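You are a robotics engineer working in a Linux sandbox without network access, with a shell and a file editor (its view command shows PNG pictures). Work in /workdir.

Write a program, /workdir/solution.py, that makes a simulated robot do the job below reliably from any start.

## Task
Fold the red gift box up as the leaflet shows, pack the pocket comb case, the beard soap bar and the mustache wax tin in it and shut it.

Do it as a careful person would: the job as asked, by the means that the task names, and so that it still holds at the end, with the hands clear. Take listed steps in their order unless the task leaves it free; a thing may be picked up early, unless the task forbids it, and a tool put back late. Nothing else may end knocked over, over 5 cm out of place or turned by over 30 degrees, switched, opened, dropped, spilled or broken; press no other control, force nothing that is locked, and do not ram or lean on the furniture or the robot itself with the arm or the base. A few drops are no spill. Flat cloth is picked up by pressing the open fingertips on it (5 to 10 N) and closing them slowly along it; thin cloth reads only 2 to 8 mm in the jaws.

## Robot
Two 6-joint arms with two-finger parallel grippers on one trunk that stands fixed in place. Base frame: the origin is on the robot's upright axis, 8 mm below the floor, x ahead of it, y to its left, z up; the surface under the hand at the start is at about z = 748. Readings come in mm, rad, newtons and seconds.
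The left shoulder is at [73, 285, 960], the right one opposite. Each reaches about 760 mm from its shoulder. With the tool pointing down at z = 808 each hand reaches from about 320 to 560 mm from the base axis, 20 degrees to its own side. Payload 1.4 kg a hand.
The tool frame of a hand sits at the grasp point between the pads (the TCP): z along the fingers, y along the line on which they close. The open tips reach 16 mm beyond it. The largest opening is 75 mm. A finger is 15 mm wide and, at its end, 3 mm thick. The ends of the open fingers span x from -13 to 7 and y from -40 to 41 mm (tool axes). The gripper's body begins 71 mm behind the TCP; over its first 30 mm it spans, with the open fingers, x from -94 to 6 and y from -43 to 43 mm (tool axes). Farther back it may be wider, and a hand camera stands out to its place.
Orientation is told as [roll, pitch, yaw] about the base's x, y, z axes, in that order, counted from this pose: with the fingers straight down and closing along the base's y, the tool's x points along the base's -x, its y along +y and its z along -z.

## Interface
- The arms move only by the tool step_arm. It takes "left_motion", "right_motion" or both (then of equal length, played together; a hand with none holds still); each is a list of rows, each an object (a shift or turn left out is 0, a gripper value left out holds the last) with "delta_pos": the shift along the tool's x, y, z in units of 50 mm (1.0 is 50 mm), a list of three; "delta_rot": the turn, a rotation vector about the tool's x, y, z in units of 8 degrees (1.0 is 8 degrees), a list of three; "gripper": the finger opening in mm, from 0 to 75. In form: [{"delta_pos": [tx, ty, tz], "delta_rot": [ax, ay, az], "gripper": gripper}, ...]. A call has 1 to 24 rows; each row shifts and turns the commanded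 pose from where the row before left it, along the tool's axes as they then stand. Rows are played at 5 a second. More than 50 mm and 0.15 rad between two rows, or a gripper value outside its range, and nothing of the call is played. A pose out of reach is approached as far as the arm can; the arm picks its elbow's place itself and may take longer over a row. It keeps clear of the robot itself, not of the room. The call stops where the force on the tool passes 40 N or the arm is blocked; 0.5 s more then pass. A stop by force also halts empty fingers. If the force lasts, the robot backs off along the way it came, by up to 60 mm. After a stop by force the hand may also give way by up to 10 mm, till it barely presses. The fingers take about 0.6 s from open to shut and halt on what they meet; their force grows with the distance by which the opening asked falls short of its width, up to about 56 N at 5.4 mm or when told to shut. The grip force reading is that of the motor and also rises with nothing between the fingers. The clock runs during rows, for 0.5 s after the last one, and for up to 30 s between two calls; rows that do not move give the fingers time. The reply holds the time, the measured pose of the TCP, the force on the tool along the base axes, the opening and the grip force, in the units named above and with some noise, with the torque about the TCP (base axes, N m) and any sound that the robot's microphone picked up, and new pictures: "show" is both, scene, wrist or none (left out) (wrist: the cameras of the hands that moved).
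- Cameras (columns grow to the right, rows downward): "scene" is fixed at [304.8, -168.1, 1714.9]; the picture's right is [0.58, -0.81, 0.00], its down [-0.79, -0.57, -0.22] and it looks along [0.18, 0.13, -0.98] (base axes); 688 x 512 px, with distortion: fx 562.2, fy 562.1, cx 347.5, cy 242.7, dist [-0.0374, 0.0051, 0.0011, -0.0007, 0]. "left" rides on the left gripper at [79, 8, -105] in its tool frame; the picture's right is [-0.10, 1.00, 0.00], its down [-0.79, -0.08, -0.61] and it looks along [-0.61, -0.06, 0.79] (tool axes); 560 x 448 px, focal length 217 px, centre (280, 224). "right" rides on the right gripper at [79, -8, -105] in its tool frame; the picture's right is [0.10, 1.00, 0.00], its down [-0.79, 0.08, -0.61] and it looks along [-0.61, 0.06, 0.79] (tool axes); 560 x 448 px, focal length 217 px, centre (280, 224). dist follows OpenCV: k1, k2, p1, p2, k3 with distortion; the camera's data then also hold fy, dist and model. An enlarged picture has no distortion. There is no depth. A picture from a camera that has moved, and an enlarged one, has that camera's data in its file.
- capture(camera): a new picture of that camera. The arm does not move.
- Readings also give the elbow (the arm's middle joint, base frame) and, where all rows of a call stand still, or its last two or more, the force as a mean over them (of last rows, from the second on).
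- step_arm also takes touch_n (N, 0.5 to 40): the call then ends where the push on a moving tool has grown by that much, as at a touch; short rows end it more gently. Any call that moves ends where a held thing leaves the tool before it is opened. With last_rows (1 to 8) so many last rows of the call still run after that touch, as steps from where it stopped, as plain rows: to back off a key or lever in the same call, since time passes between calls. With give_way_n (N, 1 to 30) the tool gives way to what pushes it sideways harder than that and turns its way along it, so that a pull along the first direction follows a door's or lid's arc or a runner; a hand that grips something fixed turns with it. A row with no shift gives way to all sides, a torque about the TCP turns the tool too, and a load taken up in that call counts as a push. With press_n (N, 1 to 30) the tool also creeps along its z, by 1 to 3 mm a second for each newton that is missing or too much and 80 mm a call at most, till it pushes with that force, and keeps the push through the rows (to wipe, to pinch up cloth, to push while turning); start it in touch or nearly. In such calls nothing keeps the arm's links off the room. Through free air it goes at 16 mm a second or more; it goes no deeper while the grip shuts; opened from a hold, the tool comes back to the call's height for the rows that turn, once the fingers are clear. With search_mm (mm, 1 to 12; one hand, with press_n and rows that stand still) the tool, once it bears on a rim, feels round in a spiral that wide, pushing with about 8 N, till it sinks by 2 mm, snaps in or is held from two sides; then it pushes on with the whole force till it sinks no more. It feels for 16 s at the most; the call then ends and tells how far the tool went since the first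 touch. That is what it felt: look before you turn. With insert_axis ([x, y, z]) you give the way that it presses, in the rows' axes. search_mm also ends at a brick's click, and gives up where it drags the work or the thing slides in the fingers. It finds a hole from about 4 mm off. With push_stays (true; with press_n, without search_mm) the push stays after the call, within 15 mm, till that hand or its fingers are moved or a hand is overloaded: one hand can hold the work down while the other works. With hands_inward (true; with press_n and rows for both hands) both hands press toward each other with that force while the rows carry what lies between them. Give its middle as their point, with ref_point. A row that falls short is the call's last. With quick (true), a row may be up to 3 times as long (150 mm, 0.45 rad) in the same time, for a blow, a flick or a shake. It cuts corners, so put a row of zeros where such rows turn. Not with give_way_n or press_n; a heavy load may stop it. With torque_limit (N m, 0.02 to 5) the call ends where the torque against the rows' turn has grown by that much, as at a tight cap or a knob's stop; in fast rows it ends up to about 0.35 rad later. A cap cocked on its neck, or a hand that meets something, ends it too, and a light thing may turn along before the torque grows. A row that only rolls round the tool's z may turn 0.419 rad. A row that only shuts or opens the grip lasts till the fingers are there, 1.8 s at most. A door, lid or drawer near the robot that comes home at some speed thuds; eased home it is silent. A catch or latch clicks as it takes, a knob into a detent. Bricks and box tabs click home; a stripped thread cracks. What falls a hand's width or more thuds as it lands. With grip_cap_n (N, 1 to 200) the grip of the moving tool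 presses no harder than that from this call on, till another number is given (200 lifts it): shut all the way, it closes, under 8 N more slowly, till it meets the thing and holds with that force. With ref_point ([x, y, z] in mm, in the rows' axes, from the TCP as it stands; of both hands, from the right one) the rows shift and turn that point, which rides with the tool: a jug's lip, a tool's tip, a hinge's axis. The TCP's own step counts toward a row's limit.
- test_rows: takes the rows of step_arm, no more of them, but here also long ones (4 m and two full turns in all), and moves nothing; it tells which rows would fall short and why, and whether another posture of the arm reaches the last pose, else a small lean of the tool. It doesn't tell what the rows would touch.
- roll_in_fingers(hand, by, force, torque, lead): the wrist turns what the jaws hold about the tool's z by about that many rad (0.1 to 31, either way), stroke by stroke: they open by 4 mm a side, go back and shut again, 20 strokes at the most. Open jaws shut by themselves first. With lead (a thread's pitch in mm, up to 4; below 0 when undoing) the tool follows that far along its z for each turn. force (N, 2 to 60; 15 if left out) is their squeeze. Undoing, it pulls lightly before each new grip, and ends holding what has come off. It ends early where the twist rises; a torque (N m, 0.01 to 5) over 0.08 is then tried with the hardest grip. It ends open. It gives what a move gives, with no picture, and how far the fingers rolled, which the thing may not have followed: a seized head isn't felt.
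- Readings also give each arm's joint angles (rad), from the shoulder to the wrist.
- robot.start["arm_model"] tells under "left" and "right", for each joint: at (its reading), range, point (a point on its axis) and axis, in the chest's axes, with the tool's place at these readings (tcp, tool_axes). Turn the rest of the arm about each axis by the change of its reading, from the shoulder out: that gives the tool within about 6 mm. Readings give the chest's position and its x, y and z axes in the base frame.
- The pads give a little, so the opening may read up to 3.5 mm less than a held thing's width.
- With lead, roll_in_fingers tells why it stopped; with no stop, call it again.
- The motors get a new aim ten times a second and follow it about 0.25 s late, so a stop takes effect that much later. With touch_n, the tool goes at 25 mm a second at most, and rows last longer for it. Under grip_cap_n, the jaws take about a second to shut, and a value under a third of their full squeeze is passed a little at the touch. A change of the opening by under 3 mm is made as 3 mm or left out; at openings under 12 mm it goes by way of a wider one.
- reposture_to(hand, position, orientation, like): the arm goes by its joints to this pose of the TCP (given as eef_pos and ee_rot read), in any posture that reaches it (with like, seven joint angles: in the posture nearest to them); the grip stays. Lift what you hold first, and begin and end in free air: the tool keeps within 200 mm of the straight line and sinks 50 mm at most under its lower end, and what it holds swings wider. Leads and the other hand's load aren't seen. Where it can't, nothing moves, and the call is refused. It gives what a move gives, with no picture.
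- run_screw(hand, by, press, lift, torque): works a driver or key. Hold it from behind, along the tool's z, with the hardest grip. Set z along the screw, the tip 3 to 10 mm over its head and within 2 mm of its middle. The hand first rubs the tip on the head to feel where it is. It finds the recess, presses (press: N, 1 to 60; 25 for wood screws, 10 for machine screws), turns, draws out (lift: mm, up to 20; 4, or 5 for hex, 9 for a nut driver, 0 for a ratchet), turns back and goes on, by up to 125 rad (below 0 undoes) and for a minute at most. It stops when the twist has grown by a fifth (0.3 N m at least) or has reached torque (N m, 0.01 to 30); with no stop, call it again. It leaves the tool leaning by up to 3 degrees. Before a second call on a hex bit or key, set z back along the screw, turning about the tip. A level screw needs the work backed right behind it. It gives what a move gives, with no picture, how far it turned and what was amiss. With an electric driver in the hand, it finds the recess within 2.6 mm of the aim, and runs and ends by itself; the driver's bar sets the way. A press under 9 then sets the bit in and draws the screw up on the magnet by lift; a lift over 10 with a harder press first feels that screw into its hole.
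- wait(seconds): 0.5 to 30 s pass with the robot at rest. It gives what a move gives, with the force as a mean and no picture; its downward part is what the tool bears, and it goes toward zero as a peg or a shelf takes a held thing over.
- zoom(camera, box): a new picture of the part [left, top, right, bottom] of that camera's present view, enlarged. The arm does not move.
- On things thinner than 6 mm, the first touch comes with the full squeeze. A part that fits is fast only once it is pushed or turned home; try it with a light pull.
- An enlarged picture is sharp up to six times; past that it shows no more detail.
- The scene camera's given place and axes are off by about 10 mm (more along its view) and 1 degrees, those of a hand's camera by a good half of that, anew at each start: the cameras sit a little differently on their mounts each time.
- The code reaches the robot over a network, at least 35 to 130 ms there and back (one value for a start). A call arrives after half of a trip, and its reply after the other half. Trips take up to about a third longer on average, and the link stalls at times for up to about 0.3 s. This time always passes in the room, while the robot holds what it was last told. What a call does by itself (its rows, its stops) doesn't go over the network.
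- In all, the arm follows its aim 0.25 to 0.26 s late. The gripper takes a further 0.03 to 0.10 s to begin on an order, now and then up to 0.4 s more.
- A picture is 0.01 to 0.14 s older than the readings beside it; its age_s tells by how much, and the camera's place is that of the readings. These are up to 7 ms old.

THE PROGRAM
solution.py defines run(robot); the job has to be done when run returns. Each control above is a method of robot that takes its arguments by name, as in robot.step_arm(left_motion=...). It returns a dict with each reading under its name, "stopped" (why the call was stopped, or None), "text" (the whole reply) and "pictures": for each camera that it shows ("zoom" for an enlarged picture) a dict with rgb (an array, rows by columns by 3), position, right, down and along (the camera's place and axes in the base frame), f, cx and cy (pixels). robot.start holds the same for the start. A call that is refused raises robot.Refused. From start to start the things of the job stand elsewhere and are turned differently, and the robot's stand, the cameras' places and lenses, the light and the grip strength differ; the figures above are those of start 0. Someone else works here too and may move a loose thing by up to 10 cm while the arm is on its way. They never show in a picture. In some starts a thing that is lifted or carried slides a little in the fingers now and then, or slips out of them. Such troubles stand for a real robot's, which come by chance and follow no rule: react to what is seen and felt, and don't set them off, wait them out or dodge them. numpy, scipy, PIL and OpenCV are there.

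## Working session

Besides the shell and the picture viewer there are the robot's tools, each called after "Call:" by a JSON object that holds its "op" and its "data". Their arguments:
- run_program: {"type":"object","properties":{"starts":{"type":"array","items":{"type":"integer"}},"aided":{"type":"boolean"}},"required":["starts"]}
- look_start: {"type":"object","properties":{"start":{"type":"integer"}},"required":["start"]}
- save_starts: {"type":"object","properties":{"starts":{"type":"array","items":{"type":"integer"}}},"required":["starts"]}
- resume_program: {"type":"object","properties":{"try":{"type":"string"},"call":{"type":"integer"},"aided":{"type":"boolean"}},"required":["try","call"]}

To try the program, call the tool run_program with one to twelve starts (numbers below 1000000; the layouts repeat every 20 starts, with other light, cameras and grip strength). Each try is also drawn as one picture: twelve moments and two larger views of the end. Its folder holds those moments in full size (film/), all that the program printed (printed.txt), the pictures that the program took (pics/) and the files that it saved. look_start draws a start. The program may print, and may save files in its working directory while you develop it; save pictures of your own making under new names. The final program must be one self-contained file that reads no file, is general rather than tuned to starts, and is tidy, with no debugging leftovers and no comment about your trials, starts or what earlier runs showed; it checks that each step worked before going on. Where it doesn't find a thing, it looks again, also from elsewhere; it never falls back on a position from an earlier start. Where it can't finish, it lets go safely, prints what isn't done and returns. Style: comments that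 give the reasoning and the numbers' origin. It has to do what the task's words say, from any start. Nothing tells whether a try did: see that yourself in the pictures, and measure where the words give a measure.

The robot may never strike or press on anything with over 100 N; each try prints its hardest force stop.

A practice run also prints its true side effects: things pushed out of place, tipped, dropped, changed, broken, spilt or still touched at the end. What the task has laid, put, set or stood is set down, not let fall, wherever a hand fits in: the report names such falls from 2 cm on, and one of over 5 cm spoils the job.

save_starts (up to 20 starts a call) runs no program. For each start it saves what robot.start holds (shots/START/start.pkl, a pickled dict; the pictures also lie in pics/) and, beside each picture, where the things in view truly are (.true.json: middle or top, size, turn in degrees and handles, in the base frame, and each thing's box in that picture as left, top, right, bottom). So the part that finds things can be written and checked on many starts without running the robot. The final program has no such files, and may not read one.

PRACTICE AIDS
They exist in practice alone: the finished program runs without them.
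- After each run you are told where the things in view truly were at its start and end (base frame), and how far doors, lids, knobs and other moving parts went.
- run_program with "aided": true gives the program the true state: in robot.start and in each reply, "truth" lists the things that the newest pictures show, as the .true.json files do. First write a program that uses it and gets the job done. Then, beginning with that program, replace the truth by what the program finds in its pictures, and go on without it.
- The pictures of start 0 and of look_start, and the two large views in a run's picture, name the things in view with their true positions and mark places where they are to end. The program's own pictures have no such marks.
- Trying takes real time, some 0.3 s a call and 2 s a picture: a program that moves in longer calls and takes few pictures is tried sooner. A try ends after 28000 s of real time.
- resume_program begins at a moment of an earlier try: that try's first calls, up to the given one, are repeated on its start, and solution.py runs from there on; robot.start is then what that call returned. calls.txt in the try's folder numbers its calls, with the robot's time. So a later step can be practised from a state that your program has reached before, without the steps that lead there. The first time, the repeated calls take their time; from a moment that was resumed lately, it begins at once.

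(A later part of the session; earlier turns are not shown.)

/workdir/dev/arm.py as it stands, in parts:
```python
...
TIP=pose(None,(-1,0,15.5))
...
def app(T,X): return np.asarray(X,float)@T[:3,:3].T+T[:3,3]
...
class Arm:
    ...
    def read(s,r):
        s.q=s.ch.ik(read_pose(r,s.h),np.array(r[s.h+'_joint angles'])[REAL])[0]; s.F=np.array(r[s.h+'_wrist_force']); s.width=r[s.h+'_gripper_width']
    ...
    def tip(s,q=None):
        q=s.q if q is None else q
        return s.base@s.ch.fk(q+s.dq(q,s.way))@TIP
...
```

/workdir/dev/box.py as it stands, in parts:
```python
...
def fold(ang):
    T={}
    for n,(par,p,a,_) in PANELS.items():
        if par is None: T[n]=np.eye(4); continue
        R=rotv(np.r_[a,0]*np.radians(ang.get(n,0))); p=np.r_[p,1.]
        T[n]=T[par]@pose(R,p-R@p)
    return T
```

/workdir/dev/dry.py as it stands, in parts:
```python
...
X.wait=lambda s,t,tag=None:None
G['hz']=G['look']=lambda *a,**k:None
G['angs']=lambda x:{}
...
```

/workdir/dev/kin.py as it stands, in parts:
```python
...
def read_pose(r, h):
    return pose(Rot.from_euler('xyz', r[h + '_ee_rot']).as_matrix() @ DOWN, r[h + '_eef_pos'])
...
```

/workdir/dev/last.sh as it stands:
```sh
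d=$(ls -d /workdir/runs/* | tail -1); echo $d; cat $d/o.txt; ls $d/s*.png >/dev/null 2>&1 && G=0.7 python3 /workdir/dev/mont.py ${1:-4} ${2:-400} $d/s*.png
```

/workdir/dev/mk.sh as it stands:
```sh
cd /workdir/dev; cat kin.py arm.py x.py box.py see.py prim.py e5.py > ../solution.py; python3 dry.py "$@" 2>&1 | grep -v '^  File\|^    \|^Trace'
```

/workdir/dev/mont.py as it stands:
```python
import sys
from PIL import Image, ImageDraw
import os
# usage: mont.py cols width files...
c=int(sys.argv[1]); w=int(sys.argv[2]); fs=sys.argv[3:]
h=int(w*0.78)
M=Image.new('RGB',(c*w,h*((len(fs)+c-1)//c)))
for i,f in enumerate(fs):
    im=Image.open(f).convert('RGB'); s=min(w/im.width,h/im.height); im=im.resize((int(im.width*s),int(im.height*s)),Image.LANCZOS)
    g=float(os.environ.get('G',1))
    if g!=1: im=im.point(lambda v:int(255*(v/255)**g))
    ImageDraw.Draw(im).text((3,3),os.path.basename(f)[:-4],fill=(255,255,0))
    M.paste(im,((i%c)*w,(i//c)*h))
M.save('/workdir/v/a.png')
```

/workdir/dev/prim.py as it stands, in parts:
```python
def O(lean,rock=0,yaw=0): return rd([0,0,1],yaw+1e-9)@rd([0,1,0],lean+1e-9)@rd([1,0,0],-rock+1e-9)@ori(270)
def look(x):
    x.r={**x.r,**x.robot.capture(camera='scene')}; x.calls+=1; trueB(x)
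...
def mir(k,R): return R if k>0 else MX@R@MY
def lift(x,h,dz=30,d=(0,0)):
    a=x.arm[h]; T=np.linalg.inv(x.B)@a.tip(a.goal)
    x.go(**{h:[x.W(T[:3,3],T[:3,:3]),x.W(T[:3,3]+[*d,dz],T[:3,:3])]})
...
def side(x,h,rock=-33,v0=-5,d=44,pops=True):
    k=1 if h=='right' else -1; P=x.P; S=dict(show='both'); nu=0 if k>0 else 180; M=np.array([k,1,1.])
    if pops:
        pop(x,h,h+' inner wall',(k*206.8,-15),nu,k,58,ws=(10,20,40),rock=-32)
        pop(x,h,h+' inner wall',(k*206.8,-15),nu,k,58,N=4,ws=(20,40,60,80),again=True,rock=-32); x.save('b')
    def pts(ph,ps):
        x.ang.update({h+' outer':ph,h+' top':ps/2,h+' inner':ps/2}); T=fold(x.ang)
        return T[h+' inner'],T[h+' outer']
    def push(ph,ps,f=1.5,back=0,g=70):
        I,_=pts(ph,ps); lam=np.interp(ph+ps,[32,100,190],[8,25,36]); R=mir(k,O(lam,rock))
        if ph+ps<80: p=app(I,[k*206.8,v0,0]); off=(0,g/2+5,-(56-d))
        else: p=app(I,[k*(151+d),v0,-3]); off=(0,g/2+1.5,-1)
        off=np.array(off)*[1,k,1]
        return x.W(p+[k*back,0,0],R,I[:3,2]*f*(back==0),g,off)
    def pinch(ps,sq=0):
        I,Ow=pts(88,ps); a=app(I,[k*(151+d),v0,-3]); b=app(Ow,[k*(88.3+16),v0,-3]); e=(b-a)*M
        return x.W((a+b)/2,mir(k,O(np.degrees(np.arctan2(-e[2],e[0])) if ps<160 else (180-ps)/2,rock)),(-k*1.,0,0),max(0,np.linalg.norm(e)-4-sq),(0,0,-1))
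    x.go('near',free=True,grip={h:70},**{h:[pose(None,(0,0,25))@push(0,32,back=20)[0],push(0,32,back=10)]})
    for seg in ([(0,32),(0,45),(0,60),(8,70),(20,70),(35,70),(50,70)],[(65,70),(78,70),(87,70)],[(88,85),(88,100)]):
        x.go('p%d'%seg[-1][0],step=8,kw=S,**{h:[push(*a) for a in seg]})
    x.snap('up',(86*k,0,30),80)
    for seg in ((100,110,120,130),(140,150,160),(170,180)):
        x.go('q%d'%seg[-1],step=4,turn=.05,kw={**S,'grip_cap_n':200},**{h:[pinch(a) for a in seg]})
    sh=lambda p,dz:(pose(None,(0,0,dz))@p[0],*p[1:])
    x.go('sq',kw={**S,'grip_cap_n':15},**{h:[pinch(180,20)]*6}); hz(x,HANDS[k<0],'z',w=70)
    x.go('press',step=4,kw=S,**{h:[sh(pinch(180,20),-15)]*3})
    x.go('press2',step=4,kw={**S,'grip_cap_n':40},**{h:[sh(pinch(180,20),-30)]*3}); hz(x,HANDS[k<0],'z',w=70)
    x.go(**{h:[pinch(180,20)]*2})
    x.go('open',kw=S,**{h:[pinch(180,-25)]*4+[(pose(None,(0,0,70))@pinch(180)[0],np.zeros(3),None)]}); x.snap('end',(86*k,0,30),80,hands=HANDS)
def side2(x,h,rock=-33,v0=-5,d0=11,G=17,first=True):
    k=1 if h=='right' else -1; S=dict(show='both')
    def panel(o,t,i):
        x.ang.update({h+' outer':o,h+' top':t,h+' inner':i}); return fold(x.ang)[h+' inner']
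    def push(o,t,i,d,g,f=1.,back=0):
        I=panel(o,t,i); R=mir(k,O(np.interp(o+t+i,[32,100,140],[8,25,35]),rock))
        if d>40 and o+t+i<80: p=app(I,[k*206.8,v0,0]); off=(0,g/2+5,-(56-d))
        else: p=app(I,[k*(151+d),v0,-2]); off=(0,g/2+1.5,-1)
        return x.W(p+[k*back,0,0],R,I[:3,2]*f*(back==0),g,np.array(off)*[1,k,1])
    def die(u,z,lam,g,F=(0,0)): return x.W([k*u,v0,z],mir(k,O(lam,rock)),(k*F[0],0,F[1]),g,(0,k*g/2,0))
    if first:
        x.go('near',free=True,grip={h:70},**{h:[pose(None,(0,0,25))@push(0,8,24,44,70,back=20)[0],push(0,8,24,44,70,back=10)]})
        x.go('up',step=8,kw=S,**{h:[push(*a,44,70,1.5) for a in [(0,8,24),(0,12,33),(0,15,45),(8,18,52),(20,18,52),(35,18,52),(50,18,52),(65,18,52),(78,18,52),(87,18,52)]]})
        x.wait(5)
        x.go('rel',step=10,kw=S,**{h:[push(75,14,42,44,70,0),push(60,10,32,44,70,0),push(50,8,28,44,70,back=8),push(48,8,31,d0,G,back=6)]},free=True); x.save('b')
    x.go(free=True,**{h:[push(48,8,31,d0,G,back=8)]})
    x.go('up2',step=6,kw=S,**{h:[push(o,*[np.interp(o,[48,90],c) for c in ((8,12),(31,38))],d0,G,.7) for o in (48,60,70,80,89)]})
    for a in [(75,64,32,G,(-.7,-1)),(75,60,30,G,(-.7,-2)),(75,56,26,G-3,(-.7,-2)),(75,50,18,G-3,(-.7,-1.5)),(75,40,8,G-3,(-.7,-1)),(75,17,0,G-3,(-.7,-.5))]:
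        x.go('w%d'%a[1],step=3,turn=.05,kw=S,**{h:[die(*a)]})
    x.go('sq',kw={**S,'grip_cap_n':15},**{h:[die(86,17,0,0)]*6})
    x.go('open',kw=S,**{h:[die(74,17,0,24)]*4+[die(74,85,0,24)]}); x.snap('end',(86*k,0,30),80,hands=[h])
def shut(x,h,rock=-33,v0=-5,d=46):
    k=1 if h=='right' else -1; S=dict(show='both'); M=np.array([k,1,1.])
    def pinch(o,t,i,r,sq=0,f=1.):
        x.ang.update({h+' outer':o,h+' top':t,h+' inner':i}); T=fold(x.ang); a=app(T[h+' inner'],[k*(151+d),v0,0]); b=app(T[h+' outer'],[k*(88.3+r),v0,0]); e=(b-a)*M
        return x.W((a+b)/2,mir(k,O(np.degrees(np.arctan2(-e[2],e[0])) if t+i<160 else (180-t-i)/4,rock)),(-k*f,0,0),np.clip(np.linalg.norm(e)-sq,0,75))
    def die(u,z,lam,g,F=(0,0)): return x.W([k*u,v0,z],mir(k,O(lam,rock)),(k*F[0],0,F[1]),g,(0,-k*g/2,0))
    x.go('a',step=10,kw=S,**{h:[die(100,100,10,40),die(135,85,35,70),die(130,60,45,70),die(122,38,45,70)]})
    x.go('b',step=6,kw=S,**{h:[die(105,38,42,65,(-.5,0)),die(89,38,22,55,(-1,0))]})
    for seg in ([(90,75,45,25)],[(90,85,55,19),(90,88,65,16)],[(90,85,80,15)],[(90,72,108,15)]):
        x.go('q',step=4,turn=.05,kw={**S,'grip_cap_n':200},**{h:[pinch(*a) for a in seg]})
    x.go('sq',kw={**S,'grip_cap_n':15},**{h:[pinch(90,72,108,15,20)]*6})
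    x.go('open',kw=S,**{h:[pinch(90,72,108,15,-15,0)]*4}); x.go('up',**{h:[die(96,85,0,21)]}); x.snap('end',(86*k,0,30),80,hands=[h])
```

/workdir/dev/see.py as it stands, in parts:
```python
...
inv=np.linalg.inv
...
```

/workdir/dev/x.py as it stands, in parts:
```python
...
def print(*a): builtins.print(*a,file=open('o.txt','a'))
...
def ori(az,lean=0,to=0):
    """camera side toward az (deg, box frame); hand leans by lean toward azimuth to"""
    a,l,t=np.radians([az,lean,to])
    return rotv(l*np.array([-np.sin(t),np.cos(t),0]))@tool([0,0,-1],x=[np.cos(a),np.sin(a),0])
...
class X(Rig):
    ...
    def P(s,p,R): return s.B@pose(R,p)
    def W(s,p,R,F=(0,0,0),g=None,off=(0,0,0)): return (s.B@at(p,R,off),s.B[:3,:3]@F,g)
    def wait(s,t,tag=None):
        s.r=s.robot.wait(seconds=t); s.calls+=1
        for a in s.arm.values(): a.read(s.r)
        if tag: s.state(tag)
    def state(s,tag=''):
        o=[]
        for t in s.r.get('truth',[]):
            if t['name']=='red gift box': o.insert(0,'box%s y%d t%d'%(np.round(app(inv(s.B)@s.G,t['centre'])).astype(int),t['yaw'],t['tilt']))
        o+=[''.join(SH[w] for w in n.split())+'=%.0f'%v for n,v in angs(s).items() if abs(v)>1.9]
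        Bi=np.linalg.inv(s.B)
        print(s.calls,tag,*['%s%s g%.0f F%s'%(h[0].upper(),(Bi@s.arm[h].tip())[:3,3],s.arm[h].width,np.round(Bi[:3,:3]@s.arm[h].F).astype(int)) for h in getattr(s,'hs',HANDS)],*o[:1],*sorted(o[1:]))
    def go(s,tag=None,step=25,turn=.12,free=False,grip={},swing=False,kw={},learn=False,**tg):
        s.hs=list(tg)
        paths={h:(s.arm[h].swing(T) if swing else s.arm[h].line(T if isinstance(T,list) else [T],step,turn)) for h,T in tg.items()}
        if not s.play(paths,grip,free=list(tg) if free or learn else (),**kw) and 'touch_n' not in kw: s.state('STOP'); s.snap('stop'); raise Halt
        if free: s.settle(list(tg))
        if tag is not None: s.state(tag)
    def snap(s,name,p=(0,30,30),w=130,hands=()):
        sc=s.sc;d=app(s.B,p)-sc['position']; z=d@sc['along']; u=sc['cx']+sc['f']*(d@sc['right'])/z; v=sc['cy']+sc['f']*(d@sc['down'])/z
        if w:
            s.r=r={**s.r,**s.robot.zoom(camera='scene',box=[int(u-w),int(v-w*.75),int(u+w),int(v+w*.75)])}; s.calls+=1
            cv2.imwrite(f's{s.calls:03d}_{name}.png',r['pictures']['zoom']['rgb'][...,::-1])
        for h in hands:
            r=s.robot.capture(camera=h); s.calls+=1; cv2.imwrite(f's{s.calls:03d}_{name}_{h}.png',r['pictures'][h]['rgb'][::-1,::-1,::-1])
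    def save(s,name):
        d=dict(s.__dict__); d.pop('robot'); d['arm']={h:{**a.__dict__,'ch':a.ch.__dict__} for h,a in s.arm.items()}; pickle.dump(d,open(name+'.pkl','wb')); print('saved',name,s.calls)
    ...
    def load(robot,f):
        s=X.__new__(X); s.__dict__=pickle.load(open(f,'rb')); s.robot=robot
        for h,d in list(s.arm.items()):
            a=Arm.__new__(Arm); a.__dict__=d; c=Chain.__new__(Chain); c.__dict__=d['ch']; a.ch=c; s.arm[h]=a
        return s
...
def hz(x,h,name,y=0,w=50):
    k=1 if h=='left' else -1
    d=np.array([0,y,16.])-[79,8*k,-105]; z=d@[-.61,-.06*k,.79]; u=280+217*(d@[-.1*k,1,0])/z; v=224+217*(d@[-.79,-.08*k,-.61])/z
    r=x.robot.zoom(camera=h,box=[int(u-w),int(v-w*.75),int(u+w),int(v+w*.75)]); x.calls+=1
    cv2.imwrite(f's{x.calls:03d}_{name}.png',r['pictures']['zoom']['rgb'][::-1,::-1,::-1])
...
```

```bash
cd /workdir; sh dev/last.sh 2 560 | sed 's/box.*Lfe=-15//'
```

```text
/workdir/runs/060_start2
244 a R[103.3   3.5  68.3] g70 F[ 5 -2  6]  Rbe=89 Rfe=89 Riw=35 Rlg=-2 Row=43 Rwt=56 bw=87 fw=88
245 b R[80.  12.  55.3] g57 F[ 9 -3  9]  Rbe=89 Rfe=89 Riw=40 Rlg=-2 Row=52 Rwt=48 bw=86 fw=88
246 q R[89.4 11.9 37.4] g55 F[ 9 -1  4]  Rbe=89 Rfe=89 Riw=65 Rlg=-2 Row=34 Rwt=52 bw=86 fw=88
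247 q R[88.7 10.5 31.7] g53 F[ 8 -4 12]  Rbe=94 Rfe=91 Riw=63 Rlg=-2 Row=34 Rwt=61 bw=86 fw=88
248 q R[87.7 10.  31. ] g53 F[ 5 -3  9]  Rbe=94 Rfe=86 Riw=63 Rlg=-2 Row=32 Rwt=62 bw=86 fw=88
249 q R[90.3 10.3 30.3] g53 F[ 6 -4 10]  Rbe=94 Rfe=89 Riw=62 Rlg=-2 Row=33 Rwt=62 bw=86 fw=88
250 sq R[93.5 10.6 25.5] g50 F[6 1 5]  Rbe=94 Rfe=83 Riw=53 Rlg=-2 Row=27 Rwt=72 bw=86 fw=88
251 open R[94.3 10.4 24.6] g50 F[3 1 4]  Rbe=94 Rfe=82 Riw=54 Rlg=-2 Row=27 Rwt=72 bw=86 fw=88
252 up R[86.  -6.5 84.8] g36 F[ 1 -1 -1]  Rbe=94 Rfe=82 Riw=35 Rlg=-2 Row=45 Rwt=55 bw=86 fw=85
saved a 254
```

```bash
cd /workdir/dev; python3 - <<'E'
s=open('prim.py').read()
s=s[:s.index('def shut')]
a=s.index("    x.go('up2'")
s=s[:a]+'''    M=np.array([k,1,1.])
    def pinch(t,i,d,r,F=(-.5,0),sq=0,o=89):
        I=panel(o,t,i); a=app(I,[k*(151+d),v0,0]); b=app(fold(x.ang)[h+' outer'],[k*(88.3+r),v0,0]); e=(b-a)*M
        return x.W((a+b)/2,mir(k,O(np.degrees(np.arctan2(-e[2],e[0])) if t+i<160 else (180-t-i)/4,rock)),(k*F[0],0,F[1]),np.clip(np.linalg.norm(e)-sq,0,75))
    x.go('up2',step=6,kw=S,**{h:[push(o,*[np.interp(o,[48,90],c) for c in ((8,14),(31,40))],d0,G,.5) for o in (48,60,70,80,87)]})
    for seg in ([(30,45,12,54,(-.3,-1.5))],[(60,45,13,50,(0,-2.5))],[(95,45,14,44,(0,-2))]*3,[(90,50,30,30,(-.3,-1)),(90,50,46,17,(-1,-.5))],[(88,70,46,15,(-2,0))],[(75,95,46,15,(-2,0))],[(72,108,46,15,(-2,0))]):
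        x.go('q',step=3,turn=.05,kw={**S,'grip_cap_n':200},**{h:[pinch(*a) for a in seg]})
    x.go('sq',kw={**S,'grip_cap_n':15},**{h:[pinch(72,108,46,15,(-2,0),20)]*6})
    x.go('open',kw=S,**{h:[pinch(72,108,46,15,(0,0),-15)]*4}); x.go('up',**{h:[die(75,85,0,21)]}); x.snap('end',(86*k,0,30),80,hands=[h])
'''
s=s.replace("d0=11,G=17","d0=13,G=19")
open('prim.py','w').write(s)
E
cat > e5.py <<'E'
def run(robot):
    x=X.load(robot,'/workdir/runs/056_start2/b.pkl')
    side2(x,'right',first=False); x.save('a')
E
sh mk.sh | grep WARN
```

```text
(no output)
```

Call:
{"op": "resume_program", "data": {"try": "056_start2", "call": 226, "aided": true}}

```text
start 2: the program crashed; ended at 428 s after 13 calls; force stops 1, the hardest at 40 N; side effects: gift box is still touched; gift box right side is still touched; gift box right inner is still touched; picture: runs/061_start2/film.png
truly, at the start (base frame, mm): red gift box middle [294.0, -11.0, 740.0], turned -96.0 degrees; pocket comb case middle [451.0, -274.0, 747.0], turned 103.0 degrees; red gift box inside top [298.0, -12.0, 741.0], turned -96.0 degrees; beard soap bar middle [376.0, -442.0, 749.0], turned -41.0 degrees; mustache wax tin middle [416.0, 338.0, 748.0], turned 178.0 degrees; red gift box front wall middle [210.0, -2.0, 740.0], turned to 0.0 degrees (shut 90.0, open 0.0); red gift box left outer wall middle [306.0, 106.0, 740.0], turned to -0.0 degrees (shut 90.0, open 0.0); red gift box left front ear middle [223.0, 107.0, 740.0], turned to -0.0 degrees (shut 90.0, open 0.0); red gift box left wall top middle [310.0, 137.0, 740.0], turned to 0.0 degrees (shut 90.0, open 0.0); red gift box right wall top middle [279.0, -159.0, 740.0], turned to 0.0 degrees (shut 90.0, open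 0.0); red gift box right inner wall middle [276.0, -190.0, 740.0], turned to 0.0 degrees (shut 90.0, open 0.0); red gift box back wall middle [379.0, -20.0, 740.0], turned to -0.0 degrees (shut 90.0, open 0.0); red gift box right outer wall middle [282.0, -128.0, 740.0], turned to -0.0 degrees (shut 90.0, open 0.0); red gift box left back ear middle [389.0, 90.0, 740.0], turned to 0.0 degrees (shut 90.0, open 0.0); red gift box left inner wall middle [313.0, 167.0, 740.0], turned to 0.0 degrees (shut 90.0, open 0.0); red gift box right back ear middle [366.0, -130.0, 740.0], turned to 0.0 degrees (shut 90.0, open 0.0)
truly, at the end (base frame, mm): red gift box middle [390.0, 0.0, 741.0], turned -89.0 degrees; pocket comb case middle [451.0, -274.0, 747.0], turned 103.0 degrees; red gift box inside top [394.0, 0.0, 742.0], turned -89.0 degrees; beard soap bar middle [376.0, -442.0, 749.0], turned -41.0 degrees; mustache wax tin middle [416.0, 338.0, 748.0], turned 178.0 degrees; red gift box right inner wall middle [391.0, -84.0, 771.0], turned to 105.8 degrees (shut 90.0, open 0.0); red gift box right outer wall middle [391.0, -89.0, 770.0], turned to 89.7 degrees (shut 90.0, open 0.0); red gift box right front ear middle [358.0, -87.0, 769.0], turned to 89.5 degrees (shut 90.0, open 0.0); red gift box right wall top middle [391.0, -87.0, 799.0], turned to 74.5 degrees (shut 90.0, open 0.0); red gift box right back ear middle [424.0, -86.0, 769.0], turned to 89.5 degrees (shut 90.0, open 0.0); red gift box front wall middle [332.0, -1.0, 770.0], turned to 87.4 degrees (shut 90.0, open 0.0); red gift box back wall middle [447.0, 1.0, 771.0], turned to 86.8 degrees (shut 90.0, open 0.0); red gift box left outer wall middle [388.0, 117.0, 743.0], turned to 0.5 degrees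 (shut 90.0, open 0.0); red gift box left front ear middle [324.0, 108.0, 770.0], turned to -14.8 degrees (shut 90.0, open 0.0); red gift box left back ear middle [456.0, 109.0, 770.0], turned to -24.6 degrees (shut 90.0, open 0.0); red gift box right lid wing middle [453.0, -102.0, 855.0], turned to -2.3 degrees (shut 90.0, open 0.0)
truly, parts that move: red gift box front wall turns from 90 (shut) to 0 (open) degrees: 0 at the start, 0 to 87.8 on the way, 87.4 at the end; red gift box left outer wall turns from 90 (shut) to 0 (open) degrees: -0 at the start, -0 to 0.5 on the way, 0.5 at the end; red gift box left front ear turns from 90 (shut) to 0 (open) degrees: -0 at the start, -14.8 to -0 on the way, -14.8 at the end; red gift box left wall top turns from 90 (shut) to 0 (open) degrees: 0 at the start, 0 to 0 on the way, 0 at the end; red gift box right wall top turns from 90 (shut) to 0 (open) degrees: 0 at the start, 0 to 102 on the way, 74.5 at the end; red gift box right inner wall turns from 90 (shut) to 0 (open) degrees: 0 at the start, 0 to 105.8 on the way, 105.8 at the end; red gift box back wall turns from 90 (shut) to 0 (open) degrees: -0 at the start, -0 to 86.9 on the way, 86.8 at the end; red gift box right outer wall turns from 90 (shut) to 0 (open) degrees: -0 at the start, -0 to 90.9 on the way, 89.7 at the end
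Traceback (most recent call last):
  File "solution.py", line 574, in run
    side2(x,'right',first=False); x.save('a')
    ~~~~~^^^^^^^^^^^^^^^^^^^^^^^
  File "solution.py", line 569, in side2
    x.go('q',step=3,turn=.05,kw={**S,'grip_cap_n':200},**{h:[pinch(*a) for a in seg]})
    ~~~~^^^^^^^^^^^^^^^^^^^^^^^^^^^^^^^^^^^^^^^^^^^^^^^^^^^^^^^^^^^^^^^^^^^^^^^^^^^^^^
  File "solution.py", line 189, in go
    if not s.play(paths,grip,free=list(tg) if free or learn else (),**kw) and 'touch_n' not in kw: s.state('STOP'); s.snap('stop'); raise Halt
                                                                                                                                    ^^^^^^^^^^
<run_path>.Halt
```

```bash
cd /workdir; sh dev/last.sh 2 560 | sed 's/box.*Lfe=-15//'
```

```text
/workdir/runs/061_start2
231 up2 R[95.1 -3.  65.8] g19 F[1 0 2]  Rbe=95 Rfe=93 Riw=33 Rlg=-2 Row=90 Rwt=11 bw=87 fw=88
232 q R[84.8 -3.5 61.7] g19 F[2 0 5]  Rbe=101 Rfe=105 Riw=45 Rlg=-2 Row=91 Rwt=37 bw=87 fw=87
233 q R[82.9 -2.8 57.8] g19 F[-1  1  2]  Rbe=98 Rfe=100 Riw=54 Rlg=-2 Row=91 Rwt=54 bw=87 fw=87
234 q R[83.7 -2.7 48.5] g14 F[ 1 -1  2]  Rbe=89 Rfe=89 Riw=56 Rlg=-2 Row=89 Rwt=94 bw=87 fw=87
235 q R[71.1 -2.4 23.1] g36 F[ 1 -1  0]  Rbe=90 Rfe=90 Riw=50 Rlg=-2 Row=89 Rwt=92 bw=87 fw=87
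236 q R[76.4 -1.9 20.2] g22 F[2 0 2]  Rbe=90 Rfe=90 Riw=57 Rlg=-2 Row=90 Rwt=102 bw=87 fw=87
237 q R[77.3 -2.6 19.8] g18 F[ 5 -3  7]  Rbe=89 Rfe=90 Riw=65 Rlg=-2 Row=89 Rwt=99 bw=87 fw=87
  !! 238 ['stopped in row 2 (left hand): the force on the tool passed its limit at 40 N (the readings are from after the stop); the commanded pose is now the measured one']
238 STOP R[83.1 -1.3 20.7] g6 F[-1  1  0]  Rbe=90 Rfe=90 Riw=106 Rlg=-2 Row=90 Rwt=74 bw=87 fw=87
```

```bash
cd /workdir/dev; cat > e5.py <<'E'
def run(robot):
    x=X.load(robot,'/workdir/runs/056_start2/b.pkl'); x.r=robot.start; print(x.r['text'][:1500]); x.calls=238
    for h,a in x.arm.items(): a.read(x.r); a.aim=read_pose(x.r,h); a.goal=a.q.copy(); a.force=np.zeros(3); a.sent=-9
    x.wait(2,'w')
    x.go('open',grip=dict(right=20),right=[x.arm['right'].tip()]*5)
    lift(x,'right',70); x.state('up'); x.snap('end',(86,0,30),80,hands=['right'])
E
cat kin.py arm.py x.py box.py see.py prim.py e5.py > ../solution.py
```

```text
(no output)
```

Call:
{"op": "resume_program", "data": {"try": "061_start2", "call": 238, "aided": true}}

```text
start 2: the program ran to its end; ended at 433 s after 5 calls; force stops 1, the hardest at 40 N; side effects: none; picture: runs/062_start2/film.png
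truly, at the start (base frame, mm): red gift box middle [294.0, -11.0, 740.0], turned -96.0 degrees; pocket comb case middle [451.0, -274.0, 747.0], turned 103.0 degrees; red gift box inside top [298.0, -12.0, 741.0], turned -96.0 degrees; beard soap bar middle [376.0, -442.0, 749.0], turned -41.0 degrees; mustache wax tin middle [416.0, 338.0, 748.0], turned 178.0 degrees; red gift box front wall middle [210.0, -2.0, 740.0], turned to 0.0 degrees (shut 90.0, open 0.0); red gift box left outer wall middle [306.0, 106.0, 740.0], turned to -0.0 degrees (shut 90.0, open 0.0); red gift box left front ear middle [223.0, 107.0, 740.0], turned to -0.0 degrees (shut 90.0, open 0.0); red gift box left wall top middle [310.0, 137.0, 740.0], turned to 0.0 degrees (shut 90.0, open 0.0); red gift box right wall top middle [279.0, -159.0, 740.0], turned to 0.0 degrees (shut 90.0, open 0.0); red gift box right inner wall middle [276.0, -190.0, 740.0], turned to 0.0 degrees (shut 90.0, open 0.0); red gift box back wall middle [379.0, -20.0, 740.0], turned to -0.0 degrees (shut 90.0, open 0.0); red gift box right outer wall middle [282.0, -128.0, 740.0], turned to -0.0 degrees (shut 90.0, open 0.0); red gift box left back ear middle [389.0, 90.0, 740.0], turned to 0.0 degrees (shut 90.0, open 0.0); red gift box left inner wall middle [313.0, 167.0, 740.0], turned to 0.0 degrees (shut 90.0, open 0.0); red gift box right back ear middle [366.0, -130.0, 740.0], turned to 0.0 degrees (shut 90.0, open 0.0)
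truly, at the end (base frame, mm): red gift box middle [390.0, -1.0, 740.0], turned -89.0 degrees; pocket comb case middle [451.0, -274.0, 747.0], turned 103.0 degrees; red gift box inside top [394.0, -1.0, 741.0], turned -89.0 degrees; beard soap bar middle [376.0, -442.0, 749.0], turned -41.0 degrees; mustache wax tin middle [416.0, 338.0, 748.0], turned 178.0 degrees; red gift box right wall top middle [391.0, -87.0, 799.0], turned to 73.4 degrees (shut 90.0, open 0.0); red gift box front wall middle [332.0, -2.0, 769.0], turned to 87.4 degrees (shut 90.0, open 0.0); red gift box right inner wall middle [391.0, -84.0, 771.0], turned to 105.3 degrees (shut 90.0, open 0.0); red gift box right outer wall middle [391.0, -89.0, 770.0], turned to 89.6 degrees (shut 90.0, open 0.0); red gift box right front ear middle [358.0, -87.0, 769.0], turned to 89.5 degrees (shut 90.0, open 0.0); red gift box right lid wing middle [453.0, -102.0, 855.0], turned to -2.3 degrees (shut 90.0, open 0.0); red gift box back wall middle [447.0, 0.0, 769.0], turned to 86.8 degrees (shut 90.0, open 0.0); red gift box left outer wall middle [388.0, 117.0, 740.0], turned to 0.1 degrees (shut 90.0, open 0.0); red gift box right back ear middle [424.0, -86.0, 769.0], turned to 89.5 degrees (shut 90.0, open 0.0); red gift box left front ear middle [325.0, 108.0, 767.0], turned to -14.8 degrees (shut 90.0, open 0.0); red gift box left back ear middle [456.0, 108.0, 767.0], turned to -24.6 degrees (shut 90.0, open 0.0)
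truly, parts that move: red gift box front wall turns from 90 (shut) to 0 (open) degrees: 0 at the start, 0 to 87.8 on the way, 87.4 at the end; red gift box left outer wall turns from 90 (shut) to 0 (open) degrees: -0 at the start, -0 to 0.5 on the way, 0.1 at the end; red gift box left front ear turns from 90 (shut) to 0 (open) degrees: -0 at the start, -14.8 to -0 on the way, -14.8 at the end; red gift box left wall top turns from 90 (shut) to 0 (open) degrees: 0 at the start, 0 to 0 on the way, 0 at the end; red gift box right wall top turns from 90 (shut) to 0 (open) degrees: 0 at the start, 0 to 102 on the way, 73.4 at the end; red gift box right inner wall turns from 90 (shut) to 0 (open) degrees: 0 at the start, 0 to 105.8 on the way, 105.3 at the end; red gift box back wall turns from 90 (shut) to 0 (open) degrees: -0 at the start, -0 to 86.9 on the way, 86.8 at the end; red gift box right outer wall turns from 90 (shut) to 0 (open) degrees: -0 at the start, -0 to 90.9 on the way, 89.6 at the end
```

```bash
cd /workdir; sh dev/last.sh 2 560 | sed 's/box.*Lfe=-15//' | cut -c1-250
```

```text
/workdir/runs/062_start2
time_s: 427.6
left_eef_pos: [384.0, 32.3, 759.6]
left_ee_rot: [0.258, -0.386, -1.803]
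left_wrist_force: [0.3, 0.8, 0.5]
left_wrist_torque: [-0.01, 0.0, 0.0]
left_gripper_width: 0.0
left_gripper_force: 0.1
left_joint angles: [0.693, 0.607, 0.0, 2.018, 0.105, 1.358, -1.014]
left_elbow: [191.0, 191.2, 1176.9]
right_eef_pos: [373.9, -71.9, 782.5]
right_ee_rot: [0.102, -0.645, -0.058]
right_wrist_force: [0.0, -0.3, -0.9]
right_wrist_torque: [-0.1, 0.01, -0.01]
right_gripper_width: 6.2
right_gripper_force: 6.6
right_joint angles: [0.712, 0.433, 0.0, 2.269, -0.12, 1.922, 0.634]
right_elbow: [159.1, -215.0, 1200.1]
right joints allow a turn about the tool's z of: [1.396, -0.524]
chest position: [0.0, -0.0, 960.0]
chest axes: [[1.0, 0.0, 0.0], [0.0, 1.0, 0.0], [0.0, 0.0, 1.0]]
stops so far: 1, the hardest at 40 N
stopped in row 2 (left hand): the force on the tool passed its limit at 40 N (the readings are from after the stop); the commanded pose is now the measured one
239 w R[81.7 -2.  20.5] g6 F[0 1 0]  Rbe=90 Rfe=90 Riw=106 Rlg=-2 Row=90 Rwt=74 bw=87 fw=87
240 open R[81.8 -3.3 19.6] g20 F[-1  1  0]  Rbe=90 Rfe=90 Riw=105 Rlg=-2 Row=90 Rwt=73 bw=87 fw=87
241 up R[81.8 -2.3 88.4] g20 F[ 0 -1  0]  Rbe=90 Rfe=90 Riw=105 Rlg=-2 Row=90 Rwt=73 bw=87 fw=87
```

```bash
cd /workdir
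python3 - <<'E'
import cv2,numpy as np
a=cv2.imread('/workdir/runs/062_start2/s242_end.png'); b=cv2.imread('/workdir/runs/062_start2/s243_end_right.png')[170:400,130:420]
im=np.hstack([cv2.resize(i,(688,540),interpolation=cv2.INTER_CUBIC) for i in (a,b)]); cv2.imwrite('/workdir/v/a.png',(255*(im/255.)**.6).astype('u1'))
E
```

```text
(no output)
```

View /workdir/v/a.png

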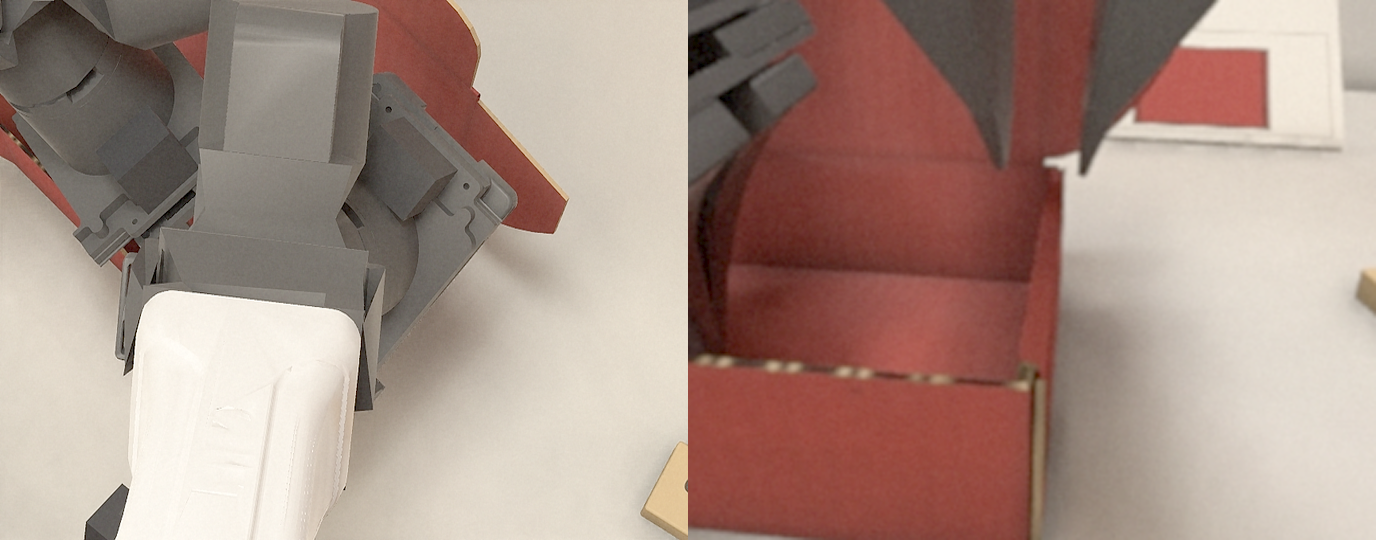

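```bash
cd /workdir/dev; cat >> x.py <<'E'
def hzp(x,h,name,p,w=50):
    k=1 if h=='left' else -1
    d=app(inv(x.arm[h].tip()@inv(TIP))@x.B,p)-[79,8*k,-105]; z=d@[-.61,-.06*k,.79]; u=280+217*(d@[-.1*k,1,0])/z; v=224+217*(d@[-.79,-.08*k,-.61])/z
    u=np.clip(u,w,560-w); v=np.clip(v,w,448-w)
    r=x.robot.zoom(camera=h,box=[int(u-w),int(v-w*.75),int(u+w),int(v+w*.75)]); x.calls+=1
    cv2.imwrite(f's{x.calls:03d}_{name}.png',r['pictures']['zoom']['rgb'][::-1,::-1,::-1])
def rejoin(x,calls):
    x.r=x.robot.start; x.calls=calls
    for h,a in x.arm.items(): a.read(x.r); a.aim=read_pose(x.r,h); a.goal=a.q.copy(); a.force=np.zeros(3); a.sent=-9; a.g=a.width
E
cat > e5.py <<'E'
def run(robot):
    x=X.load(robot,'/workdir/runs/056_start2/b.pkl'); rejoin(x,243); P=x.P; W=x.W; S=dict(show='both')
    lift(x,'left',90,(-20,0)); lift(x,'left',20,(-150,0)); look(x)
    def see(n):
        x.go(n,right=[P([60,5,85],ori(225,15,225)),P([62,12,35],ori(225,15,225))],grip=dict(right=0),kw=S); hzp(x,'right',n,(83,-30,3),40); hzp(x,'right',n,(83,30,3),40); lift(x,'right',50)
    see('a')
    R=ori(350,5,300); x.go(right=[P([86,-15,85],R),P([86,-15,68],R)],free=True)
    for N in (4,10,20): x.go('N%d'%N,step=3,kw=S,right=[W([86,-15,61],R,(0,0,-N))]*3)
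    lift(x,'right',30); see('b'); x.save('a')
E
cat kin.py arm.py x.py box.py see.py prim.py e5.py > ../solution.py
```

```text
(no output)
```

Call:
{"op": "resume_program", "data": {"try": "062_start2", "call": 243, "aided": true}}

```text
start 2: the program ran to its end; ended at 462 s after 20 calls; force stops 1, the hardest at 40 N; side effects: none; picture: runs/063_start2/film.png
truly, at the start (base frame, mm): red gift box middle [294.0, -11.0, 740.0], turned -96.0 degrees; pocket comb case middle [451.0, -274.0, 747.0], turned 103.0 degrees; red gift box inside top [298.0, -12.0, 741.0], turned -96.0 degrees; beard soap bar middle [376.0, -442.0, 749.0], turned -41.0 degrees; mustache wax tin middle [416.0, 338.0, 748.0], turned 178.0 degrees; red gift box front wall middle [210.0, -2.0, 740.0], turned to 0.0 degrees (shut 90.0, open 0.0); red gift box left outer wall middle [306.0, 106.0, 740.0], turned to -0.0 degrees (shut 90.0, open 0.0); red gift box left front ear middle [223.0, 107.0, 740.0], turned to -0.0 degrees (shut 90.0, open 0.0); red gift box left wall top middle [310.0, 137.0, 740.0], turned to 0.0 degrees (shut 90.0, open 0.0); red gift box right wall top middle [279.0, -159.0, 740.0], turned to 0.0 degrees (shut 90.0, open 0.0); red gift box right inner wall middle [276.0, -190.0, 740.0], turned to 0.0 degrees (shut 90.0, open 0.0); red gift box back wall middle [379.0, -20.0, 740.0], turned to -0.0 degrees (shut 90.0, open 0.0); red gift box right outer wall middle [282.0, -128.0, 740.0], turned to -0.0 degrees (shut 90.0, open 0.0); red gift box left back ear middle [389.0, 90.0, 740.0], turned to 0.0 degrees (shut 90.0, open 0.0); red gift box left inner wall middle [313.0, 167.0, 740.0], turned to 0.0 degrees (shut 90.0,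 open 0.0); red gift box right back ear middle [366.0, -130.0, 740.0], turned to 0.0 degrees (shut 90.0, open 0.0)
truly, at the end (base frame, mm): red gift box middle [400.0, -19.0, 740.0], turned -81.0 degrees; pocket comb case middle [451.0, -274.0, 747.0], turned 103.0 degrees; red gift box inside top [404.0, -18.0, 741.0], turned -81.0 degrees; beard soap bar middle [376.0, -442.0, 749.0], turned -41.0 degrees; red gift box right wall top middle [414.0, -104.0, 799.0], turned to 74.1 degrees (shut 90.0, open 0.0); red gift box lid middle [464.0, -9.0, 853.0], turned to -1.0 degrees (shut 90.0, open 0.0); red gift box right inner wall middle [413.0, -100.0, 771.0], turned to 102.2 degrees (shut 90.0, open 0.0); red gift box right outer wall middle [414.0, -106.0, 770.0], turned to 89.5 degrees (shut 90.0, open 0.0); red gift box right front ear middle [381.0, -109.0, 769.0], turned to 89.5 degrees (shut 90.0, open 0.0); red gift box front wall middle [343.0, -28.0, 769.0], turned to 86.1 degrees (shut 90.0, open 0.0); red gift box right lid wing middle [480.0, -109.0, 855.0], turned to -2.2 degrees (shut 90.0, open 0.0); red gift box right back ear middle [446.0, -99.0, 769.0], turned to 89.5 degrees (shut 90.0, open 0.0); red gift box back wall middle [458.0, -10.0, 769.0], turned to 86.4 degrees (shut 90.0, open 0.0); red gift box tuck flap middle [470.0, -8.0, 933.0], turned to 1.1 degrees (shut 90.0, open 0.0); red gift box left lid wing middle [448.0, 92.0, 855.0], turned to 0.1 degrees (shut 90.0, open 0.0); red gift box left inner wall middle [373.0, 159.0, 740.0], turned to 0.1 degrees (shut 90.0, open 0.0)
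truly, parts that move: red gift box front wall turns from 90 (shut) to 0 (open) degrees: 0 at the start, 0 to 87.4 on the way, 86.1 at the end; red gift box left outer wall turns from 90 (shut) to 0 (open) degrees: -0 at the start, -0 to 0.5 on the way, 0.1 at the end; red gift box left front ear turns from 90 (shut) to 0 (open) degrees: -0 at the start, -14.8 to -0 on the way, -14.8 at the end; red gift box left wall top turns from 90 (shut) to 0 (open) degrees: 0 at the start, -0.2 to 0 on the way, -0.2 at the end; red gift box right wall top turns from 90 (shut) to 0 (open) degrees: 0 at the start, 0 to 74.9 on the way, 74.1 at the end; red gift box right inner wall turns from 90 (shut) to 0 (open) degrees: 0 at the start, 0 to 105.8 on the way, 102.2 at the end; red gift box back wall turns from 90 (shut) to 0 (open) degrees: -0 at the start, -0 to 86.8 on the way, 86.4 at the end; red gift box right outer wall turns from 90 (shut) to 0 (open) degrees: -0 at the start, -0 to 89.7 on the way, 89.5 at the end
```

```bash
cd /workdir; sh dev/last.sh 2 560 | sed 's/box.*Lfe=-15//' | cut -c1-250
```

```text
/workdir/runs/063_start2
247 a R[55.1 12.1 44.6] g0 F[ 0 -2  0] box[0 1 9] y-89 t7 Rbe=90 Rfe=90 Riw=105 Rlg=-2 Row=90 Rwt=73 bw=87 fw=87
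256 N4 R[ 86.7 -19.3  57.8] g0 F[0 0 1] box[ 7 13  1] y-81 t0 Rbe=90 Rfe=90 Riw=104 Rlg=-2 Row=90 Rwt=74 bw=87 fw=87
257 N10 R[ 90.3 -27.4  45. ] g0 F[0 0 0] box[10 13  1] y-81 t0 Rbe=90 Rfe=90 Riw=104 Rlg=-2 Row=90 Rwt=74 bw=87 fw=87
258 N20 R[ 94.5 -37.5  32.6] g0 F[0 1 4] box[16  7  2] y-83 t1 Rbe=90 Rfe=90 Riw=101 Rlg=-2 Row=90 Rwt=75 bw=87 fw=86
260 b R[50.1 20.9 49.7] g0 F[0 0 1] box[16  7  5] y-83 t4 Rbe=90 Rfe=90 Riw=102 Rlg=-2 Row=90 Rwt=74 bw=86 fw=86
saved a 263
```

View /workdir/v/a.png

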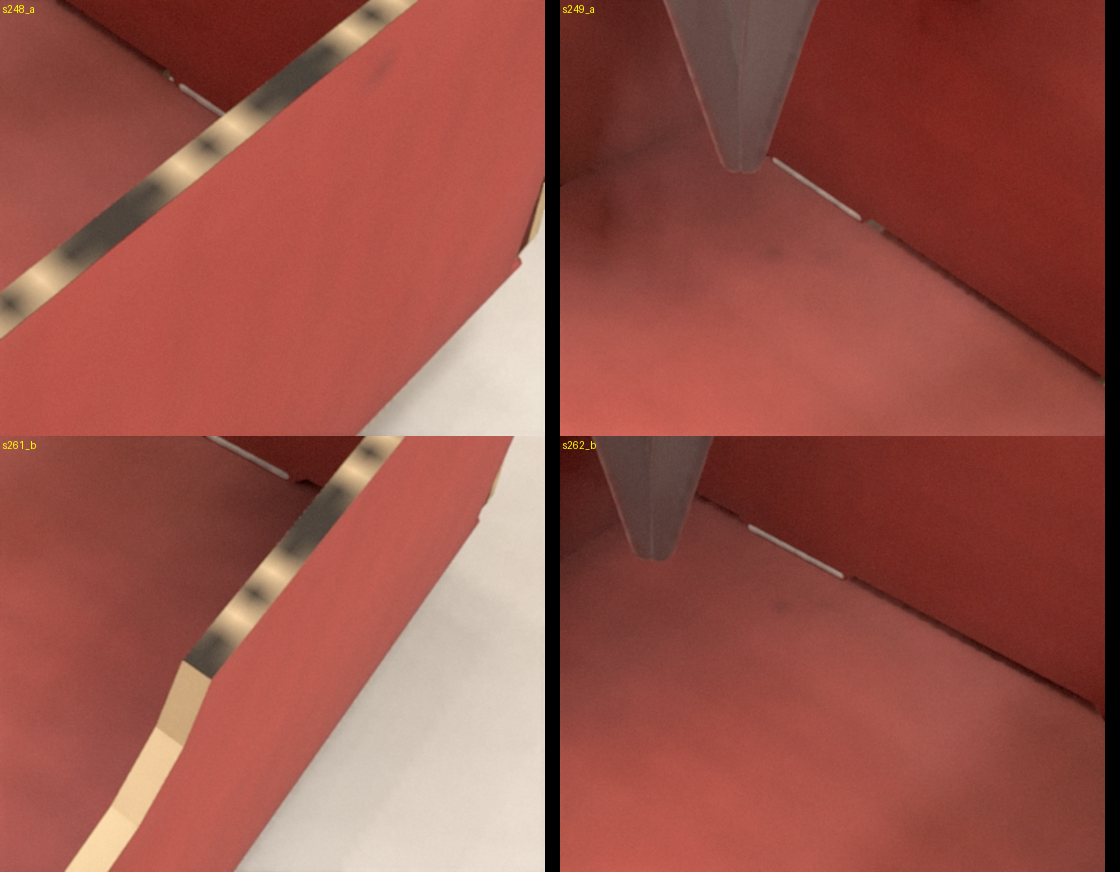

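```bash
cd /workdir/dev; cat > e5.py <<'E'
def run(robot):
    x=X.load(robot,'/workdir/runs/056_start2/b.pkl'); P=x.P; W=x.W; S=dict(show='both'); x.ang.update({'right outer':90,'right top':80,'right inner':100,'back':87})
    if hasattr(robot,'wait'): rejoin(x,238)
    else: x.go(right=P([85,-2,20],O(0,-33)),grip=dict(right=6))
    R=ori(200,42,200)
    lift(x,'left',70); x.go('a',left=[P([50,20,80],R),P([84,30,72],R)],free=True)
    x.go('b',right=[P([86,-2,20],O(0,-33))]*3,grip=dict(right=0),kw=dict(grip_cap_n=2))
    for N in (3,7,12,20): x.go('N%d'%N,step=3,kw=S,left=[W([84,30,65],R,(0,0,-N))]*3)
    hz(x,'left','z')
    x.go('open',grip=dict(right=20),right=[P([86,-2,20],O(0,-33))]*5)
    lift(x,'left',20,(-50,0)); lift(x,'right',70); x.state('up'); hzp(x,'left','e',(83,0,3),60)
E
sh mk.sh
```

```text
   WARN rows 7 joint (59, 'l3') gap (6.3, 8, 12) body 52 low 46 tip 46
   WARN rows 7 joint (65, 'l3') gap (0.3, 5, 1) body 52 low 61 tip 67
a rows 7 joint (65, 'l3') gap (0.3, 5, 1) body 52 low 61 tip 67 l8:lid=5 l8:tuck=0 l4:right top=9 l2:right wing=7 r0:right front ear=2 r0:right back ear=3 r5:right outer=0 r5:right top=1 r0:right inner=1
   WARN rows 3 joint (46, 'r3') gap (0.1, 9, 12) body 52 low 61 tip 16
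b rows 3 joint (46, 'r3') gap (0.1, 9, 12) body 52 low 61 tip 16 l8:lid=5 l8:tuck=0 l4:right top=9 l2:right wing=7 r0:right front ear=0 r0:right back ear=2 r5:right outer=1 r4:right top=1 r0:right inner=1
   WARN rows 5 joint (73, 'l5') gap (0.3, 5, 2) body 52 low 61 tip 99
N3 rows 5 joint (73, 'l5') gap (0.3, 5, 2) body 52 low 61 tip 99 l8:lid=3 l8:tuck=0 l0:right back ear=7 l4:right outer=7 l4:right top=4 l4:right inner=4 l2:right wing=5 r0:right front ear=0 r0:right back ear=2 r5:right outer=1 r4:right top=1 r0:right inner=1
   WARN rows 4 joint (73, 'l5') gap (0.3, 5, 2) body 52 low 61 tip 99
N7 rows 4 joint (73, 'l5') gap (0.3, 5, 2) body 52 low 61 tip 99 l8:lid=3 l8:tuck=0 l0:right back ear=7 l4:right outer=7 l4:right top=4 l4:right inner=4 l2:right wing=5 r0:right front ear=0 r0:right back ear=2 r5:right outer=1 r4:right top=1 r0:right inner=1
   WARN rows 4 joint (73, 'l5') gap (0.3, 5, 2) body 52 low 61 tip 99
N12 rows 4 joint (73, 'l5') gap (0.3, 5, 2) body 52 low 61 tip 99 l8:lid=3 l8:tuck=0 l0:right back ear=7 l4:right outer=7 l4:right top=4 l4:right inner=4 l2:right wing=5 r0:right front ear=0 r0:right back ear=2 r5:right outer=1 r4:right top=1 r0:right inner=1
   WARN rows 5 joint (73, 'l5') gap (0.3, 5, 2) body 52 low 61 tip 99
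N20 rows 5 joint (73, 'l5') gap (0.3, 5, 2) body 52 low 61 tip 99 l8:lid=3 l8:tuck=0 l0:right back ear=7 l4:right outer=7 l4:right top=4 l4:right inner=4 l2:right wing=5 r0:right front ear=0 r0:right back ear=2 r5:right outer=1 r4:right top=1 r0:right inner=1
   WARN rows 5 joint (46, 'r3') gap (0.3, 5, 1) body 52 low 61 tip 16
open rows 5 joint (46, 'r3') gap (0.3, 5, 1) body 52 low 61 tip 16 l8:lid=3 l8:tuck=0 l0:right back ear=7 l4:right outer=7 l4:right top=4 l4:right inner=4 l2:right wing=5 r0:right front ear=8 r0:right back ear=8 r4:right outer=7 r0:right inner=7
   WARN rows 10 joint (70, 'l5') gap (0.2, 5, 8) body 52 low 61 tip 73
   WARN rows 4 joint (46, 'r3') gap (0.3, 6, 8) body 60 low 102 tip 63
up rows 4 joint (46, 'r3') gap (0.3, 6, 8) body 60 low 102 tip 63 l8:tuck=0
AttributeError: type object 'R' has no attribute 'zoom'
```

```bash
cd /workdir/dev; sed -i "s/^G\['hz'\]=G\['look'\]/G['hz']=G['hzp']=G['look']/" dry.py; cat > e5.py <<'E'
def run(robot):
    x=X.load(robot,'/workdir/runs/056_start2/b.pkl'); P=x.P; W=x.W; S=dict(show='both'); x.ang.update({'right outer':90,'right top':80,'right inner':100,'back':87})
    R=O(0,-33)
    if hasattr(robot,'wait'): rejoin(x,238)
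    else: x.go(right=P([85,-2,20],R),grip=dict(right=6))
    x.go(step=4,left=[W([-33,-10,3],ori(171,28,198),(0,0,-12))]); look(x)
    die=lambda u,z,F: W([u,-2,z],R,(F[0],0,F[1]),16,(0,8,0))
    x.go('o',right=[die(82,20,(1,0))]*4)
    for F in ((3,-2),(6,-4),(0,0)): x.go('in',step=3,kw=S,right=[die(83,20,F)]*3)
    x.go('off',right=[die(77,20,(0,0))]*3); lift(x,'right',55)
    R=ori(320,10,290); x.go(right=[P([86,-15,85],R),P([86,-15,68],R)],free=True,grip=dict(right=0))
    for N in (4,10,20): x.go('N%d'%N,step=3,kw=S,right=[W([86,-15,62],R,(0,0,-N))]*3)
    lift(x,'right',30); x.state()
E
sh mk.sh | grep WARN
```

```text
   WARN rows 9 joint (52, 'r3') gap (5.9, 12, 8) body 85 low 46 tip 67
   WARN rows 4 joint (56, 'r4') gap (4.3, 8, 2) body 132 low 46 tip 99
   WARN rows 4 joint (57, 'r4') gap (4.3, 8, 2) body 132 low 46 tip 99
   WARN rows 6 joint (57, 'r4') gap (4.2, 8, 2) body 132 low 46 tip 99
   WARN rows 9 joint (50, 'r4') gap (1.2, 12, 8) body 132 low 46 tip 91
```

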